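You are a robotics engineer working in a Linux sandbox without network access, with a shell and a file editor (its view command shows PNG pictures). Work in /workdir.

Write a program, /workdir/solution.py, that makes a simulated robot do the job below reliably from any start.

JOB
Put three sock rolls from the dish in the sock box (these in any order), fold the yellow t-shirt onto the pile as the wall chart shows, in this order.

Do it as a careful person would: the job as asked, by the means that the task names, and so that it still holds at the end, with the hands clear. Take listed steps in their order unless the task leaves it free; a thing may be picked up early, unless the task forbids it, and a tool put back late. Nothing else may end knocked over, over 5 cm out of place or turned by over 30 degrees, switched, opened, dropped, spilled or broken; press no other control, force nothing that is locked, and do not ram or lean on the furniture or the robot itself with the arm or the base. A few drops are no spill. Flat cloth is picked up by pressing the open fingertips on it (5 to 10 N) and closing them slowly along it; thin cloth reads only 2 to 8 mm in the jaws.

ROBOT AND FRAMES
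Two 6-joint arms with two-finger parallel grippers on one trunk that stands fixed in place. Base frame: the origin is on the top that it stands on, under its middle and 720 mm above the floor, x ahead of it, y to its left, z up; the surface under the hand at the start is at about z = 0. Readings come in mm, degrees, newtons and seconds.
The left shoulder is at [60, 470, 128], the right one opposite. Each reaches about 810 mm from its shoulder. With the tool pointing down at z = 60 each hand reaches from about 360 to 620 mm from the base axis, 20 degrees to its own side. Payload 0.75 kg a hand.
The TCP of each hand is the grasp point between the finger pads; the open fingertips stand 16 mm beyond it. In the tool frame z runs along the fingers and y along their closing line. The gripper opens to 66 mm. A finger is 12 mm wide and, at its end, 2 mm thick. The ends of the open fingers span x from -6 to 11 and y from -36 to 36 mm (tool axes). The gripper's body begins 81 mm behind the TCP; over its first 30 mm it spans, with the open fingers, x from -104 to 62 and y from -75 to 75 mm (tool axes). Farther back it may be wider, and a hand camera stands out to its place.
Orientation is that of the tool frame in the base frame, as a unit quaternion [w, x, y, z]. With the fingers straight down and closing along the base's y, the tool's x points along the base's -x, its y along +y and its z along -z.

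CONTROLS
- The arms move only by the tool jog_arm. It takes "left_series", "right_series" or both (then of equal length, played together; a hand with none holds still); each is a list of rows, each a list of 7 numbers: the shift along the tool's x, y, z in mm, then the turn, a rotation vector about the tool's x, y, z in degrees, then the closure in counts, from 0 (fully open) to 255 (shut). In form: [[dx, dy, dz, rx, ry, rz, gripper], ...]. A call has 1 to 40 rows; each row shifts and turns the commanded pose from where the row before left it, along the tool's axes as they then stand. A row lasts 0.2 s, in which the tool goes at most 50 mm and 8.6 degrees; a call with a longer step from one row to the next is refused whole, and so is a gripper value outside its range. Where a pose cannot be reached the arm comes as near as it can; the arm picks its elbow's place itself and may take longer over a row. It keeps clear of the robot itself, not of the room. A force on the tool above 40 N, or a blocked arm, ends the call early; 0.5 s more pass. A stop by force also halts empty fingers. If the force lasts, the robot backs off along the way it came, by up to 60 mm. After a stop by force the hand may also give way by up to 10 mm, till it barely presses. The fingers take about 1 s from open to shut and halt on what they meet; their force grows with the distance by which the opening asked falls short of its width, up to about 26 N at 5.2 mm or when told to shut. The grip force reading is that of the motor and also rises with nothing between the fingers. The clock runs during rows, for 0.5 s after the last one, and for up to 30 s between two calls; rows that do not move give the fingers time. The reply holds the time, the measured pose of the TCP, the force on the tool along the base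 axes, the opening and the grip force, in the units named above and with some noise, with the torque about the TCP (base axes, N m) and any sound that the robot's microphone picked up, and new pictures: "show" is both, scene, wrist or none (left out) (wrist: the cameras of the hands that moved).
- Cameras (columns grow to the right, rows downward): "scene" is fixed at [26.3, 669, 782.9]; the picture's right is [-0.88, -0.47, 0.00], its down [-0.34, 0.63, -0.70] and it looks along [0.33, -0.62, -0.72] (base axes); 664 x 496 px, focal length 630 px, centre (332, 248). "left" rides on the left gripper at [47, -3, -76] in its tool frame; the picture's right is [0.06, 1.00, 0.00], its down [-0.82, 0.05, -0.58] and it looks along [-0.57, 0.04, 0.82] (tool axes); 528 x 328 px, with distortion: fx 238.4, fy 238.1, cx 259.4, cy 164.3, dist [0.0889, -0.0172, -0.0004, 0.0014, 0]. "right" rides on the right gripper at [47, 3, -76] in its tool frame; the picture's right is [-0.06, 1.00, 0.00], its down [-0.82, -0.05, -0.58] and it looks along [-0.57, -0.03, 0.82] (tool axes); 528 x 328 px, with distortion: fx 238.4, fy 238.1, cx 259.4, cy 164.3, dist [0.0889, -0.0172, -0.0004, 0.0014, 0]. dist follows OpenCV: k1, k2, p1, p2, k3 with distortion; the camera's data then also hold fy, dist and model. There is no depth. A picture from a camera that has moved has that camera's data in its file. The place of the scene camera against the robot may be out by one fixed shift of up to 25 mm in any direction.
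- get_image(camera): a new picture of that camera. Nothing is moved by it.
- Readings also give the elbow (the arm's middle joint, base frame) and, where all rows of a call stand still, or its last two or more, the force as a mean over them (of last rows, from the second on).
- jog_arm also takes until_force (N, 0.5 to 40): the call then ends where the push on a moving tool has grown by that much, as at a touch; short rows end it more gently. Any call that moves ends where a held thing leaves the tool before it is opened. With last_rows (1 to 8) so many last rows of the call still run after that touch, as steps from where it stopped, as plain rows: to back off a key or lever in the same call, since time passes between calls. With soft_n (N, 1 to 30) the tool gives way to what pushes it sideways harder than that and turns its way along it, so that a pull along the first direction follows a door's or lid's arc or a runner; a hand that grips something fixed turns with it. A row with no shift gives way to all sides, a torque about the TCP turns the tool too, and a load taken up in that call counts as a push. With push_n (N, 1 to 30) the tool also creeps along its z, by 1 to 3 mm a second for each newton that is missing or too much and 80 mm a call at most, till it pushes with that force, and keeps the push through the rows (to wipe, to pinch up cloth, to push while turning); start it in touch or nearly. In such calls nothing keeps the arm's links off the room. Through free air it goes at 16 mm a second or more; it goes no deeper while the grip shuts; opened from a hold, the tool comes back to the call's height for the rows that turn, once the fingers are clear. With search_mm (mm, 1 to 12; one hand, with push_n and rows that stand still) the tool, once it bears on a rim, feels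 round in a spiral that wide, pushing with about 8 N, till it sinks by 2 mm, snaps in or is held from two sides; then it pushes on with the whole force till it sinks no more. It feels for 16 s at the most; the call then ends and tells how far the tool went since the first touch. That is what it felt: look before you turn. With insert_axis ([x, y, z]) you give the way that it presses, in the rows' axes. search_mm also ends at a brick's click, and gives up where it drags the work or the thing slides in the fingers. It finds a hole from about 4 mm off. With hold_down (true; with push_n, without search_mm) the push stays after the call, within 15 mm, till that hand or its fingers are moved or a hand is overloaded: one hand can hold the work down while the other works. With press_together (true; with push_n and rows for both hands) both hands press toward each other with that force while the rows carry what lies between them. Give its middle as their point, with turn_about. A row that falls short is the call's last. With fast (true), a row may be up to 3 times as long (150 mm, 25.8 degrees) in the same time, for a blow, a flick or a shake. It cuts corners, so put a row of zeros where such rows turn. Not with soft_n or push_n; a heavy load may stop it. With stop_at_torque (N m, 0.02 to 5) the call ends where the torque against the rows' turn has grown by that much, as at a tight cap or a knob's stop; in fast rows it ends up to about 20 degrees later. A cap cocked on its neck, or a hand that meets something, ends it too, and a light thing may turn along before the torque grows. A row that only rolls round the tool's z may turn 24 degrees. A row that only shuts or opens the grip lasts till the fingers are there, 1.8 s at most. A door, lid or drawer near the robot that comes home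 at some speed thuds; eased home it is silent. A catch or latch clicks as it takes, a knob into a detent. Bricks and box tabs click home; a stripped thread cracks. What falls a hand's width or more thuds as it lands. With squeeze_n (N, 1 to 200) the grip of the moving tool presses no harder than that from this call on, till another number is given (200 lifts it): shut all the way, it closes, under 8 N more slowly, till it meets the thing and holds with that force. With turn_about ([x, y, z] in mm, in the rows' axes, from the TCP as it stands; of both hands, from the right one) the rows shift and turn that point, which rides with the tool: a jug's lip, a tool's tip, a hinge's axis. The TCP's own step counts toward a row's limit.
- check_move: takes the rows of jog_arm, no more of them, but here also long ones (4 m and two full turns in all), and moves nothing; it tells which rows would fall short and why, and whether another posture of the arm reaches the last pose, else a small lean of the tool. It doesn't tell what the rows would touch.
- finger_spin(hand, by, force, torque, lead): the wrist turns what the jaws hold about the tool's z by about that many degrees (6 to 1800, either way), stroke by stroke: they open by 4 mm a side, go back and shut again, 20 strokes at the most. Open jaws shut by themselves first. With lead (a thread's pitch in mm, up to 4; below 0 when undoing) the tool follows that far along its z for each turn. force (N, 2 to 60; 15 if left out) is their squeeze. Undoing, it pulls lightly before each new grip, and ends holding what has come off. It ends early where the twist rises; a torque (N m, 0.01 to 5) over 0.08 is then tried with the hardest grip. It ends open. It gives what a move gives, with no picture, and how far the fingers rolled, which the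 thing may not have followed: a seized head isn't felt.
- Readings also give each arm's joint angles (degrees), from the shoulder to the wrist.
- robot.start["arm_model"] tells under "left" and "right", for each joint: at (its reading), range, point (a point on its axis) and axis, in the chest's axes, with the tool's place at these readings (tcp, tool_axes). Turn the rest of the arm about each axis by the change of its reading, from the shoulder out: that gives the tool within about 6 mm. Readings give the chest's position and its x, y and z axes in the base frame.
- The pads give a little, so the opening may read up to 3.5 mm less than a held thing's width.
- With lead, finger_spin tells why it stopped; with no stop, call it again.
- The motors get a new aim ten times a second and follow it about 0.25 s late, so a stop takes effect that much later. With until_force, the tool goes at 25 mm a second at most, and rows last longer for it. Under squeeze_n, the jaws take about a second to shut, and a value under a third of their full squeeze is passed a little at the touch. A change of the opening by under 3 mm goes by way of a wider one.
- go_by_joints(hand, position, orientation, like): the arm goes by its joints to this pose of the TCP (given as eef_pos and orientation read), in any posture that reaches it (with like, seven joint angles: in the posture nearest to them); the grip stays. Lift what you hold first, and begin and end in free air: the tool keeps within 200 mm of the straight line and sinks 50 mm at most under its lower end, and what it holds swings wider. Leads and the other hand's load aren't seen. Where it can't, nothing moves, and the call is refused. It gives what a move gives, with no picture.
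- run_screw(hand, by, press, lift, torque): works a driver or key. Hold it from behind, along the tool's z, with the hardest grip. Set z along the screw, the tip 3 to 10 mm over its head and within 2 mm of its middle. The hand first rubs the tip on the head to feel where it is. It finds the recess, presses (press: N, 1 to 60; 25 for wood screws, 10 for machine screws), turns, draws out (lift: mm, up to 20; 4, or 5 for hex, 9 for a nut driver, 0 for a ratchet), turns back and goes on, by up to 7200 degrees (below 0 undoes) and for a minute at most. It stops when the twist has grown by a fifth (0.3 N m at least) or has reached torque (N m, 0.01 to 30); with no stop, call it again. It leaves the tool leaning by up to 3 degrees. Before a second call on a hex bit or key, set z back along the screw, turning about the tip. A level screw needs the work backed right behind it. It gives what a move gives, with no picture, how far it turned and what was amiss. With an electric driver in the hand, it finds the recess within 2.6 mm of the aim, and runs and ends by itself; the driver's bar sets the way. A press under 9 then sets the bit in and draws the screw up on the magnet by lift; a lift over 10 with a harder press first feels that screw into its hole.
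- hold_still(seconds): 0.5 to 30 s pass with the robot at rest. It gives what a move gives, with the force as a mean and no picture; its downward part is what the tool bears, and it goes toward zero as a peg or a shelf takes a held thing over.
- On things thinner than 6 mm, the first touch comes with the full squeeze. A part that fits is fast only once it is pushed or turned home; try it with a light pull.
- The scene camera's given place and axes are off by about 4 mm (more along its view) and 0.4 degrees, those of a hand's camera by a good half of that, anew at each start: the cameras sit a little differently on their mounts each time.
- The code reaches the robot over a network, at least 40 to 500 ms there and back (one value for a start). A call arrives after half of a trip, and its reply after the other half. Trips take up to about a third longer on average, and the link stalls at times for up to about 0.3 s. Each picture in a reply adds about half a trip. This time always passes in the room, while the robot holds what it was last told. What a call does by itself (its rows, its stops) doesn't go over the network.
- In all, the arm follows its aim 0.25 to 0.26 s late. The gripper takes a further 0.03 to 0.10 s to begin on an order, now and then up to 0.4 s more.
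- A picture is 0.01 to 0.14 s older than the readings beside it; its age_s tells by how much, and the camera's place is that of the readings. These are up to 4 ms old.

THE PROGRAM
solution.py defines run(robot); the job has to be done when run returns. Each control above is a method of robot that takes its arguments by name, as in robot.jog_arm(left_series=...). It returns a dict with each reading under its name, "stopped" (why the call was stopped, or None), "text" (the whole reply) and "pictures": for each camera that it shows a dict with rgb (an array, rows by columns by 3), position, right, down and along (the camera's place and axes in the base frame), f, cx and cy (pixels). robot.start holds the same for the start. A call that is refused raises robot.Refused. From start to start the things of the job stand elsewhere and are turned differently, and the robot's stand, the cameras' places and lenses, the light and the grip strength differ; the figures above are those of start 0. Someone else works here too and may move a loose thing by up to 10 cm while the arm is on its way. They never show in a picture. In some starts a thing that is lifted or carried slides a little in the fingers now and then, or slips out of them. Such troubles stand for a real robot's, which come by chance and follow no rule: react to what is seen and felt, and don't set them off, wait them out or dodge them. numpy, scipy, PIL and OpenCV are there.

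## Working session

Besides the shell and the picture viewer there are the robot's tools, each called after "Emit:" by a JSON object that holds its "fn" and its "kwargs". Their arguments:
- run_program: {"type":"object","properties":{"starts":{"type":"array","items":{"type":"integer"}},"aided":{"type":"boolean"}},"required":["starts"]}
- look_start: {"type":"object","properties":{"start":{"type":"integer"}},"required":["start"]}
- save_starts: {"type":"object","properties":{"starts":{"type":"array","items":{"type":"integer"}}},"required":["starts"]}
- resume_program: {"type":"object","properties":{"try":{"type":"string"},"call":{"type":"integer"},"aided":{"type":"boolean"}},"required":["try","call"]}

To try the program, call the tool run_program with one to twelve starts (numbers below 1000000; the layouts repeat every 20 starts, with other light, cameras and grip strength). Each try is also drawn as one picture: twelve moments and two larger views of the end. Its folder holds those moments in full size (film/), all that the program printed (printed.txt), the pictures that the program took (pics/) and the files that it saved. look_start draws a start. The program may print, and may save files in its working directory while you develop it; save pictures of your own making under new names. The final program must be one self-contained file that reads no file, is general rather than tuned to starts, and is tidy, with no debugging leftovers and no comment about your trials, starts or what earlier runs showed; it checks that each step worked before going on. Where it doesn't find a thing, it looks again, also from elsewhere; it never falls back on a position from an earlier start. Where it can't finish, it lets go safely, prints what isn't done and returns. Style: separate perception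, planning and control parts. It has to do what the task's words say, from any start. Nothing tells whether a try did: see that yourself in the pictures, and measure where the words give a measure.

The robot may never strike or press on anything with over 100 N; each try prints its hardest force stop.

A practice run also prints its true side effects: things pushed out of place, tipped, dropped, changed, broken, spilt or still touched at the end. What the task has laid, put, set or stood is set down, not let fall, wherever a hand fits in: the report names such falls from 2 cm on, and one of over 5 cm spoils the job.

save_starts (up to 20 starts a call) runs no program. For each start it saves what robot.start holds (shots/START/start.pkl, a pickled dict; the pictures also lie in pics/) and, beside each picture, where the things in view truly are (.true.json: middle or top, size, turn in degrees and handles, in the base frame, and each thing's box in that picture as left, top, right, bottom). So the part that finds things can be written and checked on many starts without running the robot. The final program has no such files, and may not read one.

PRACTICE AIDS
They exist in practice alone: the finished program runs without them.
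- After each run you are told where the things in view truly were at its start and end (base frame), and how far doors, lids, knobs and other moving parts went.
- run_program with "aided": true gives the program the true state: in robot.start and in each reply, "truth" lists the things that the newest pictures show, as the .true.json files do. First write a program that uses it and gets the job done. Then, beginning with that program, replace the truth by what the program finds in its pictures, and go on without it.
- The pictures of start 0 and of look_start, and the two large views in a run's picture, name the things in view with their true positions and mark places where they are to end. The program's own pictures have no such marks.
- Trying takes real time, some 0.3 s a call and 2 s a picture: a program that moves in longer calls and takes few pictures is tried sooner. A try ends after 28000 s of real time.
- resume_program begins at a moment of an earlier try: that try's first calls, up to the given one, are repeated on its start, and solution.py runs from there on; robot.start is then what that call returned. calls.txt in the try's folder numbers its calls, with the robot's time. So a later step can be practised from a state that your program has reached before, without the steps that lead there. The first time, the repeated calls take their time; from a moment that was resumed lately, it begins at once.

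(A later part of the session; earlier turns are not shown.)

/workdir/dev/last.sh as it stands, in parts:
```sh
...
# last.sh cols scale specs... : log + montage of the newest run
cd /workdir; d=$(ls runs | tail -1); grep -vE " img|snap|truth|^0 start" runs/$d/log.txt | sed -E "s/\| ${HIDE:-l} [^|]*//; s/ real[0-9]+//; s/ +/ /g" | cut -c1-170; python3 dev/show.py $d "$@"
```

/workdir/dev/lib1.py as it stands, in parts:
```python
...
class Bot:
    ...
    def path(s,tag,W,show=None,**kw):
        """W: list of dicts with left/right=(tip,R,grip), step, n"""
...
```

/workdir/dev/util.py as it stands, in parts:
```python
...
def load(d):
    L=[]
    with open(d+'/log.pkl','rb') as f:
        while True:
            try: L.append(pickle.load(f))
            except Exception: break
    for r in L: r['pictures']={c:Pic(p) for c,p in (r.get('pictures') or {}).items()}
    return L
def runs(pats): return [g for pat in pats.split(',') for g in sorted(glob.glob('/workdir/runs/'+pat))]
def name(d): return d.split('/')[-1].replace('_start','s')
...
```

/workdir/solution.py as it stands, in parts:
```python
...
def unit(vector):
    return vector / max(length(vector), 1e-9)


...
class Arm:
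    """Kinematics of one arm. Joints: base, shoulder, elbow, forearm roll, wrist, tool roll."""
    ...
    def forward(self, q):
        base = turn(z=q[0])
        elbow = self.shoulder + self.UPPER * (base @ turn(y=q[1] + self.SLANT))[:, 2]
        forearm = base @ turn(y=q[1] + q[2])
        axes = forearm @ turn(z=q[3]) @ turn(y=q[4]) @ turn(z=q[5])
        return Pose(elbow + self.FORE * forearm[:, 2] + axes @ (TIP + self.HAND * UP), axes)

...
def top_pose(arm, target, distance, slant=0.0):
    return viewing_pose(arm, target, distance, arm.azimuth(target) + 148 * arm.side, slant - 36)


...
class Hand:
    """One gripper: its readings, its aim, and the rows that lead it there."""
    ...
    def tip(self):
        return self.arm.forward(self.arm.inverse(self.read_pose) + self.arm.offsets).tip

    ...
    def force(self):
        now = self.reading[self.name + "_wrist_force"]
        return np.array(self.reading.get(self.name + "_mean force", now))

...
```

```bash
cd /workdir && python3 - <<'E'
import sys; sys.path.insert(0,'dev')
from util import *
import solution as S, collections
C=collections.Counter()
for d in runs('019*'):
    for r in load(d):
        if 'img' in r['tag'] or 'snap' in r['tag']: continue
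        for l in r.get('text','').splitlines():
            if not re.match('(left_|right_|time_s|chest)',l): C[re.sub(r'[\d.]+','N',l)[:200]]+=1
for k,v in C.most_common(): print(v,k)
L=[r for r in load('runs/019_start96') if 'img' not in r['tag'] and 'snap' not in r['tag'] and 'aim' in r]
for r in L:
    if 555<r['n']<620:
        h=S.Hand('right',-1,r); q=r['aim']['right'][0]; a=h.arm.forward(q); p=h.read_pose
        print(r['n'],r['tag'][-14:],q.round(),(p.tip-a.tip).round(),Rot.from_matrix(p.axes@a.axes.T).as_rotvec(degrees=True)) if r['n']<590 or r['n']>609 else 0
E
```

```text
3644 right joints allow a turn about the tool's z of: [N, -N]
3531 left joints allow a turn about the tool's z of: [N, -N]
1368 stops so far: N, the hardest at N N
11 left hand out of reach, approached as far as the arm can: row N (row N: the arm would meet the robot's body; short by N mm and N degrees)
7 stopped in row N (right hand): the force on the tool passed its limit at N N (the readings are from after the stop); the commanded pose is now the measured one
7 stopped in row N (left hand): the held thing left the tool; the commanded pose is now the measured one
7 left joints allow a turn about the tool's z of: [N, N]
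6 stopped in row N (right hand): the held thing left the tool; the commanded pose is now the measured one
2 left hand out of reach, approached as far as the arm can: row N (row N: the arm is stretched; short by N mm and N degrees)
1 stopped in row N (left hand): the force on the tool passed its limit at N N (the readings are from after the stop); the commanded pose is now the measured one
556 and_lay.let_go [ 16.  42.  54.  28.  80. -77.] [-6. -3. -8.] [-0.9  0.5 -0.2]
557 spread.look [ 18. -11.  39.  62. 100. 143.] [-2.  4. -6.] [-0.7  0.2  0.4]
561 ead.is_face_up [ 61.   1. 114.  38.  42. 122.] [ -4.  -1. -12.] [-1.1 -0.1  0.3]
563 take.approach [ 40.  -8. 127.   3.  61.  46.] [-4. -3. -5.] [-0.7 -0.   0.4]
565 take.pinch [ 40.   3. 133.   3.  45.  46.] [3. 2. 8.] [ 1.  -1.7  0.7]
566 pinch.press [ 40.   2. 132.   3.  46.  46.] [2. 2. 4.] [ 0.6 -1.3  0.5]
567 pinch.press [ 40.   3. 133.   3.  45.  46.] [ 3.  3. 11.] [ 1.1 -1.7  0.5]
568 pinch.press [ 40.   4. 133.   3.  44.  46.] [ 6.  5. 15.] [ 1.7 -2.4  0.7]
569 take.pinch [ 42.   5. 131.   3.  44.  48.] [ 6.  2. 15.] [ 2.1 -2.9  0.3]
570 fold_in.take [ 42.   2. 129.   3.  49.  48.] [ 5.  4. 12.] [ 1.2 -2.3  0.7]
571 _sides.fold_in [58. 21. 96.  3. 64. 64.] [ 1.  1. 19.] [ 1.2 -2.1  0.7]
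573 _sides.fold_in [58. 16. 86.  3. 79. 64.] [-1. -0. 15.] [ 1.  -2.3  0.3]
574 take.approach [23. 40. 57.  3. 84. 30.] [ 4.  5. 26.] [ 1.9 -2.2  0.5]
576 take.pinch [26. 45. 62.  3. 74. 33.] [ 5.  8. 27.] [ 2.1 -2.3  0.4]
577 pinch.press [26. 45. 62.  3. 73. 33.] [ 5.  8. 28.] [ 2.1 -2.3  0.5]
578 pinch.press [26. 46. 63.  3. 72. 33.] [ 5.  9. 27.] [ 2.2 -2.3  0.5]
579 pinch.press [26. 46. 63.  3. 71. 33.] [ 5.  9. 28.] [ 2.  -2.4  0.5]
580 pinch.press [26. 47. 63.  3. 71. 33.] [ 6. 10. 33.] [ 2.1 -2.6  0.5]
581 take.pinch [27. 48. 61.  3. 72. 34.] [ 7.  7. 33.] [ 2.2 -2.9  0.2]
582 fold_in.take [27. 45. 58.  3. 78. 34.] [ 1.  7. 24.] [ 1.7 -1.6  0.2]
583 _sides.fold_in [31. 55. 39.  3. 86. 38.] [ 0.  6. 25.] [ 1.4 -1.8  0.3]
585 _sides.fold_in [31. 54. 39.  3. 87. 37.] [ 3.  7. 27.] [ 1.8 -2.2  0.1]
587 _sides.fold_in [31. 46. 39.  2. 90. 38.] [ 1.  4. 24.] [ 1.2 -1.9  0.3]
588 .make_room_for [ 32. -11.  94.   2.  92.  38.] [-4. -2. 15.] [ 1.8 -2.3  0.2]
589 take.approach [ 32. -11.  94.   2.  92.  38.] [-6. -2. 13.] [ 1.8 -2.2  0.3]
610 _sides.fold_in [ 32. -11.  94.   2.  92.  38.] [-8. -3. 14.] [ 1.9 -2.4  0.3]
611 old_sides.look [ 18. -11.  39.  62. 100. 143.] [-25. -16.  13.] [ 1.7 -2.8  0.3]
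615 take.approach [ 74. -12. 138.  -8.  26.   4.] [ 2.  0. 10.] [ 1.2 -2.4  0.4]
618 take.pinch [ 76.   2. 139. -19.  18.  16.] [ 5.  3. 13.] [ 1.3 -2.6  0.8]
619 recover.let_go [ 76. -11. 133. -10.  33.   5.] [ 0. -1.  1.] [-0.1  0.3 -0.1]
```

```bash
cd /workdir && cat > dev/jumps.py <<'E'
import sys; sys.path.insert(0,'/workdir/dev')
from util import *
import solution as S
rows=[]
for d in runs(sys.argv[1]):
  L=[r for r in load(d) if 'img' not in r['tag'] and 'snap' not in r['tag'] and 'aim' in r]
  for n,s in(('left',1),('right',-1)):
    prev=None; F=[]
    for r in L:
        h=S.Hand(n,s,r); h.joints,h.sense,_=r['aim'][n]; a=h.arm.forward(h.joints); p=h.read_pose; e=Rot.from_matrix(p.axes@a.axes.T).as_rotvec(degrees=True)
        if r.get('stopped') or 'out of reach' in r['text']: prev=None
        if re.search('pinch|press|scoop$|slide$',r['tag']) and p.tip[2]<40: F.append((r['n'],round(h.force[2]),round(float((p.tip-a.tip)[2]))))
        elif p.tip[2]>25:
            if prev is not None and (F or np.linalg.norm(e-prev)>1.6): rows.append((round(float(np.linalg.norm(e-prev)),1),name(d),n,r['n'],r['tag'],F))
            prev=e; F=[]
rows.sort(key=lambda r:-r[0])
for r in [r for r in rows if r[5]][:int(sys.argv[2])]: print(*r)
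print('by force'); 
for r in sorted([r for r in rows if r[5]],key=lambda r:-max(f[1] for f in r[5]))[:int(sys.argv[2])]: print(*r)
print(len(rows),np.percentile([r[0] for r in rows if r[5]],[50,90,97]))
E
python3 dev/jumps.py '019*' 16
```

```text
3.0 019s96 right 570 fold_in.take [(565, 34, 8), (566, 0, 4), (567, 3, 11), (568, 9, 15), (569, 13, 15)]
2.1 019s105 left 452 fold_in.take [(449, 3, 12), (450, 14, 17), (451, 6, 18)]
1.4 019s107 left 156 lay_by_tips.take [(154, 13, 11), (155, 9, 11)]
1.3 019s103 right 416 fold_sides.fold_in [(412, 4, 9), (413, 15, 14), (414, 11, 14)]
1.3 019s104 left 179 lay_by_tips.hang_and_lay [(175, 6, 11), (176, 12, 15), (177, 11, 15)]
1.3 019s106 left 329 lay_by_tips.hang_and_lay [(324, 6, 11), (325, 10, 15), (326, 12, 15), (327, 10, 15)]
1.2 019s103 left 139 fold_sides.fold_in [(132, 11, 9), (133, 4, 9)]
1.2 019s103 right 303 lay_by_tips.hang_and_lay [(299, 9, 10), (300, 13, 9), (301, 10, 10)]
1.1 019s101 right 121 lay_by_edge.hang_and_lay [(116, 6, 6), (117, 9, 11), (118, 11, 11), (119, 12, 10)]
1.1 019s102 right 159 lay_by_tips.hang_and_lay [(156, 14, 11), (157, 15, 11)]
1.1 019s104 left 329 lay_by_tips.hang_and_lay [(325, 9, 9), (326, 13, 9), (327, 8, 9)]
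1.1 019s105 left 363 lay_by_edge.hang_and_lay [(358, 9, 9), (359, 14, 9), (360, 14, 9), (361, 10, 9)]
1.1 019s105 right 434 fold_sides.fold_in [(427, 9, 9), (428, 6, 9)]
1.1 019s106 right 162 lay_by_tips.hang_and_lay [(158, 7, 10), (159, 11, 13), (160, 10, 13)]
1.1 019s107 left 113 fold_sides.fold_in [(105, 11, 5), (106, 14, 5)]
1.1 019s96 right 329 lay_by_edge.hang_and_lay [(325, 8, 10), (326, 13, 13), (327, 13, 13)]
by force
3.0 019s96 right 570 fold_in.take [(565, 34, 8), (566, 0, 4), (567, 3, 11), (568, 9, 15), (569, 13, 15)]
0.7 019s102 right 143 lay_by_tips.hang_and_lay [(137, 28, 10), (138, 25, 6), (139, 16, 3), (140, 14, 3), (141, 18, 3)]
0.5 019s98 right 369 fold_sides.fold_in [(362, 28, 6), (363, 20, 2), (364, 14, 0), (365, 14, 0)]
0.3 019s104 right 530 fold_sides.fold_in [(520, 25, 5), (521, 27, 2), (522, 15, -2), (523, 15, -1)]
0.3 019s105 right 191 lay_by_tips.hang_and_lay [(185, 25, 10), (186, 27, 6), (187, 17, 2), (188, 15, 1), (189, 15, 1)]
0.7 019s102 right 267 fold_sides.fold_in [(257, 26, 7), (258, 21, 4), (259, 13, 1), (260, 17, 1)]
0.6 019s105 right 153 lay_by_tips.hang_and_lay [(147, 25, 14), (148, 25, 11), (149, 20, 7), (150, 16, 5), (151, 15, 5)]
0.6 019s99 right 324 fold_sides.fold_in [(319, 25, 6), (320, 24, 3), (321, 12, 0), (322, 15, 0)]
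0.5 019s98 right 160 fold_in_half [(155, 25, 9), (156, 22, 5), (157, 13, 3), (158, 13, 4)]
0.3 019s96 right 425 lay_by_tips.hang_and_lay [(419, 25, 14), (420, 25, 10), (421, 21, 7), (422, 15, 5), (423, 16, 5)]
0.8 019s102 right 92 fold_sides.fold_in [(82, 23, 9), (83, 24, 6), (84, 15, 3), (85, 16, 2)]
0.7 019s99 right 144 lay_by_tips.hang_and_lay [(137, 22, 8), (138, 24, 5), (139, 18, 2), (140, 14, 1), (141, 13, 1), (142, 14, 1)]
0.6 019s105 right 363 lay_by_edge.hang_and_lay [(358, 23, 8), (359, 24, 5), (360, 13, 2), (361, 13, 2)]
0.6 019s96 right 523 lay_by_edge.hang_and_lay [(517, 21, 9), (518, 24, 6), (519, 19, 3), (520, 14, 1), (521, 14, 1)]
0.5 019s96 right 473 lay_by_tips.hang_and_lay [(467, 21, 10), (468, 24, 7), (469, 18, 4), (470, 14, 2), (471, 16, 2)]
0.5 019s97 right 537 fold_sides.fold_in [(528, 24, 6), (529, 24, 3), (530, 13, 0), (531, 16, 0)]
682 [0.5 0.8 1. ]
```

```bash
cd /workdir && grep -ahE "scoop.approach" runs/018*/log.txt | sed -E "s/\| l [^|]*//; s/ real[0-9]+//; s/ +/ /g" | cut -c1-100; python3 - <<'E'
import sys; sys.path.insert(0,'/workdir/dev')
from util import *
import solution as S
# rigid offset between measured and aim per window of free-air calls
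for run in('019_start97','019_start100'):
  L=[r for r in load('runs/'+run) if 'aim' in r and re.search('(approach|look|let_go|inspect|is_face_up|begin|find_pile|withdraw)$',r['tag']) and 'snap' not in r['tag']]
  for n,s in(('left',1),('right',-1)):
    out=[]
    for i in range(0,len(L)-8,14):
        E=[];T=[]
        for r in L[i:i+14]:
            h=S.Hand(n,s,r); a=h.arm.forward(r['aim'][n][0]); p=h.read_pose; E.append(Rot.from_matrix(p.axes@a.axes.T).as_rotvec(degrees=True)); T.append(p.tip-a.tip)
        out.append(f"{L[i]['n']}:{np.median(E,0)}{np.median(T,0).round()}")
    print(run,n,re.sub(' +',' ',' '.join(out)))
E
```

```text
192 scoop.approach r16 t340.3 | r [ 415 -164 54] e[-1 2 0] F[0 0 2] w40.3
163 scoop.approach r17 t279.2 | r [ 363 -166 53] e[-1 -1 -1] F[1 0 4] w40.5
201 scoop.approach r19 t396.2 | r [ 399 -159 56] e[2 1 2] F[2 1 4] w40.0
176 scoop.approach r17 t294.9 | r [ 430 -163 59] e[ 1 -1 5] F[2 0 3] w39.9
184 scoop.approach r8 t318.6 | r [ 428 -163 58] e[-1 -2 3] F[2 0 3] w45.2
168 scoop.approach r18 t327.8 | r [ 456 -156 54] e[ 0 -2 0] F[2 1 2] w40.3
183 scoop.approach r17 t295.8 | r [ 455 -166 55] e[1 0 1] F[1 0 4] w40.3
163 scoop.approach r18 t335.9 | r [ 297 -167 55] e[ 0 -1 0] F[1 0 3] w40.0
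170 scoop.approach r9 t349.9 | r [ 301 -164 54] e[ 4 0 -2] F[2 0 4] w45.0
177 scoop.approach r9 t369.4 | r [ 300 -162 57] e[4 0 1] F[1 1 3] w49.9
189 scoop.approach r17 t334.1 | r [ 440 -155 55] e[-1 0 0] F[1 0 3] w40.3
197 scoop.approach r8 t352.9 | r [ 444 -154 57] e[ 3 -1 1] F[2 2 2] w45.1
164 scoop.approach r18 t258.2 | r [ 467 -150 58] e[3 1 4] F[2 1 2] w39.8
164 scoop.approach r19 t267.6 | r [ 318 -161 58] e[ 3 -1 4] F[1 0 2] w40.0
019_start97 left 1:[ 0.2 -0. 0.1][-0. 0. -0.] 55:[ 0.2 -0.2 0. ][ 2. 3. -0.] 149:[ 0.2 -0.2 0. ][ 3. 0. -0.] 199:[ 0.2 -0.2 0.2][ 1. 2. -1.] 278:[ 0.5 -0.4 0.2][ 0. 1. -2.] 353:[ 0.6 -0. 0.3][ 2. -1. -0.] 421:[ 0.6 -0.4 0.4][ 2. -0. -1.] 494:[ 0.4 -0.4 0.1][ 1. -2. 0.] 581:[ 0.4 -0.3 0.2][ 0. -2. 1.]
019_start97 right 1:[-0.5 -0.3 -0. ][-2. 1. -1.] 55:[-0.4 -0.5 0.1][-1. 1. 1.] 149:[-0.6 -0.6 0.1][-2. 4. 1.] 199:[-0.8 -0.3 0.1][ 1. 2. -0.] 278:[-0.5 -0.6 0.2][3. 1. 1.] 353:[-0.6 -0.5 0.2][ 3. -1. -0.] 421:[-0.5 -0.7 0.3][ 6. -0. -0.] 494:[-0.4 -0.7 0.3][ 8. -1. -0.] 581:[-0.3 -0.6 0.2][5. 0. 1.]
019_start100 left 1:[ 0.4 -0.1 0. ][ 0. 0. -1.] 55:[ 0.3 -0.4 -0. ][0. 3. 0.] 133:[-0.3 -0.3 -0. ][0. 2. 2.] 201:[-0.3 -0.3 0.1][-2. -1. 3.] 271:[-0.5 -0.5 -0. ][-1. -1. 2.] 350:[-0.6 -0.5 0.1][-0. -1. 4.] 419:[-0.6 -0.5 -0.1][-4. -1. 6.] 496:[-0.5 -0.5 -0.3][-4. -0. 5.]
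019_start100 right 1:[-0.6 -0.3 0. ][-1. 0. -2.] 55:[-0.5 -0.4 0.1][ 2. -0. 0.] 133:[ 0.2 0.3 -0.2][-0. -2. 3.] 201:[ 0.3 0.5 -0.1][-1. -2. 2.] 271:[ 0.2 -0.7 0.2][-1. -0. 4.] 350:[ 0.1 -0.6 0.2][-2. 0. 5.] 419:[ 0.1 -0.8 0.5][-4. 0. 6.] 496:[ 0. -0.5 0.4][-5. 0. 5.]
```

```bash
cd /workdir && grep -ah "^calib" runs/01[789]*/log.txt | awk '{print $2}' | sort -n | tr '\n' ' '; python3 - <<'E'
import sys; sys.path.insert(0,'/workdir/dev')
from util import *
import solution as S
E=[]
for d in runs('018*,019_start10[0-3]'):
  for r in load(d):
    if 'aim' in r and r['tag'].endswith('approach'):
      for n,s in(('left',1),('right',-1)):
            h=S.Hand(n,s,r); a=h.arm.forward(r['aim'][n][0]); p=h.read_pose; E.append([np.linalg.norm(Rot.from_matrix(p.axes@a.axes.T).as_rotvec(degrees=True)),np.linalg.norm(p.tip-a.tip)])
print(); print(np.percentile(E,[50,90,99,100],axis=0).T)
A=S.Arm(-1)
for t in[(280,-70,25),(400,-70,25),(430,-70,25),(480,-70,25),(440,-450,67),(282,-440,67)]:
  for d in(380,320):
    o=[]
    for sl in(-12,12,0):
        p=S.top_pose(A,np.array(t,float),d,sl); c=p.tip+p.axes@S.CAMERA; v=p.axes.T@(t-c); o.append(f"{(c-t).round()} off{np.degrees(np.arccos(S.unit(v)@S.SIGHT*.999999)):.0f}")
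    print(t,d,*o)
E
```

```text
3105 4292 4457 4663 4715 4725 4805 4951 5020 5036 5164 5244 5377 5556 5664 5733 5920 5949 5988 6026 6079 6200 6226 6257 6451 6516 6517 6542 6600 6658 6660 6672 6846 6905 7719 7782 
[[ 0.7  1.1  1.4  4. ]
 [ 4.1  7.6 11.9 35.3]]
(280, -70, 25) 380 [ -1.  14. 380.] off0 [ -6. 115. 361.] off1 [ -2.  41. 378.] off0
(280, -70, 25) 320 [ -1.  12. 320.] off0 [ -6. 100. 304.] off0 [ -2.  34. 318.] off0
(400, -70, 25) 380 [  2.  14. 380.] off0 [  7.  70. 368.] off7 [  6.  40. 378.] off0
(400, -70, 25) 320 [  2.  12. 320.] off0 [ 10.  87. 307.] off1 [  5.  34. 318.] off0
(430, -70, 25) 380 [  3.  14. 380.] off0 [  0.  69. 366.] off9 [  6.  32. 378.] off1
(430, -70, 25) 320 [  2.  12. 320.] off0 [ 10.  71. 310.] off3 [  6.  34. 318.] off0
(480, -70, 25) 380 [-22.  22. 378.] off4 [-23.  64. 367.] off10 [-12.  29. 377.] off6
(480, -70, 25) 320 [  3.  12. 320.] off0 [  5.  52. 310.] off6 [  8.  32. 318.] off1
(440, -450, 67) 380 [ 12.   8. 380.] off0 [ 97.  68. 361.] off0 [ 33.  23. 378.] off0
(440, -450, 67) 320 [ 10.   7. 320.] off0 [ 82.  57. 304.] off0 [ 28.  20. 318.] off0
(282, -440, 67) 380 [ 11.   9. 380.] off0 [ 91.  76. 361.] off0 [ 31.  26. 378.] off0
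(282, -440, 67) 320 [  9.   8. 320.] off0 [ 77.  64. 304.] off0 [ 26.  22. 318.] off0
```

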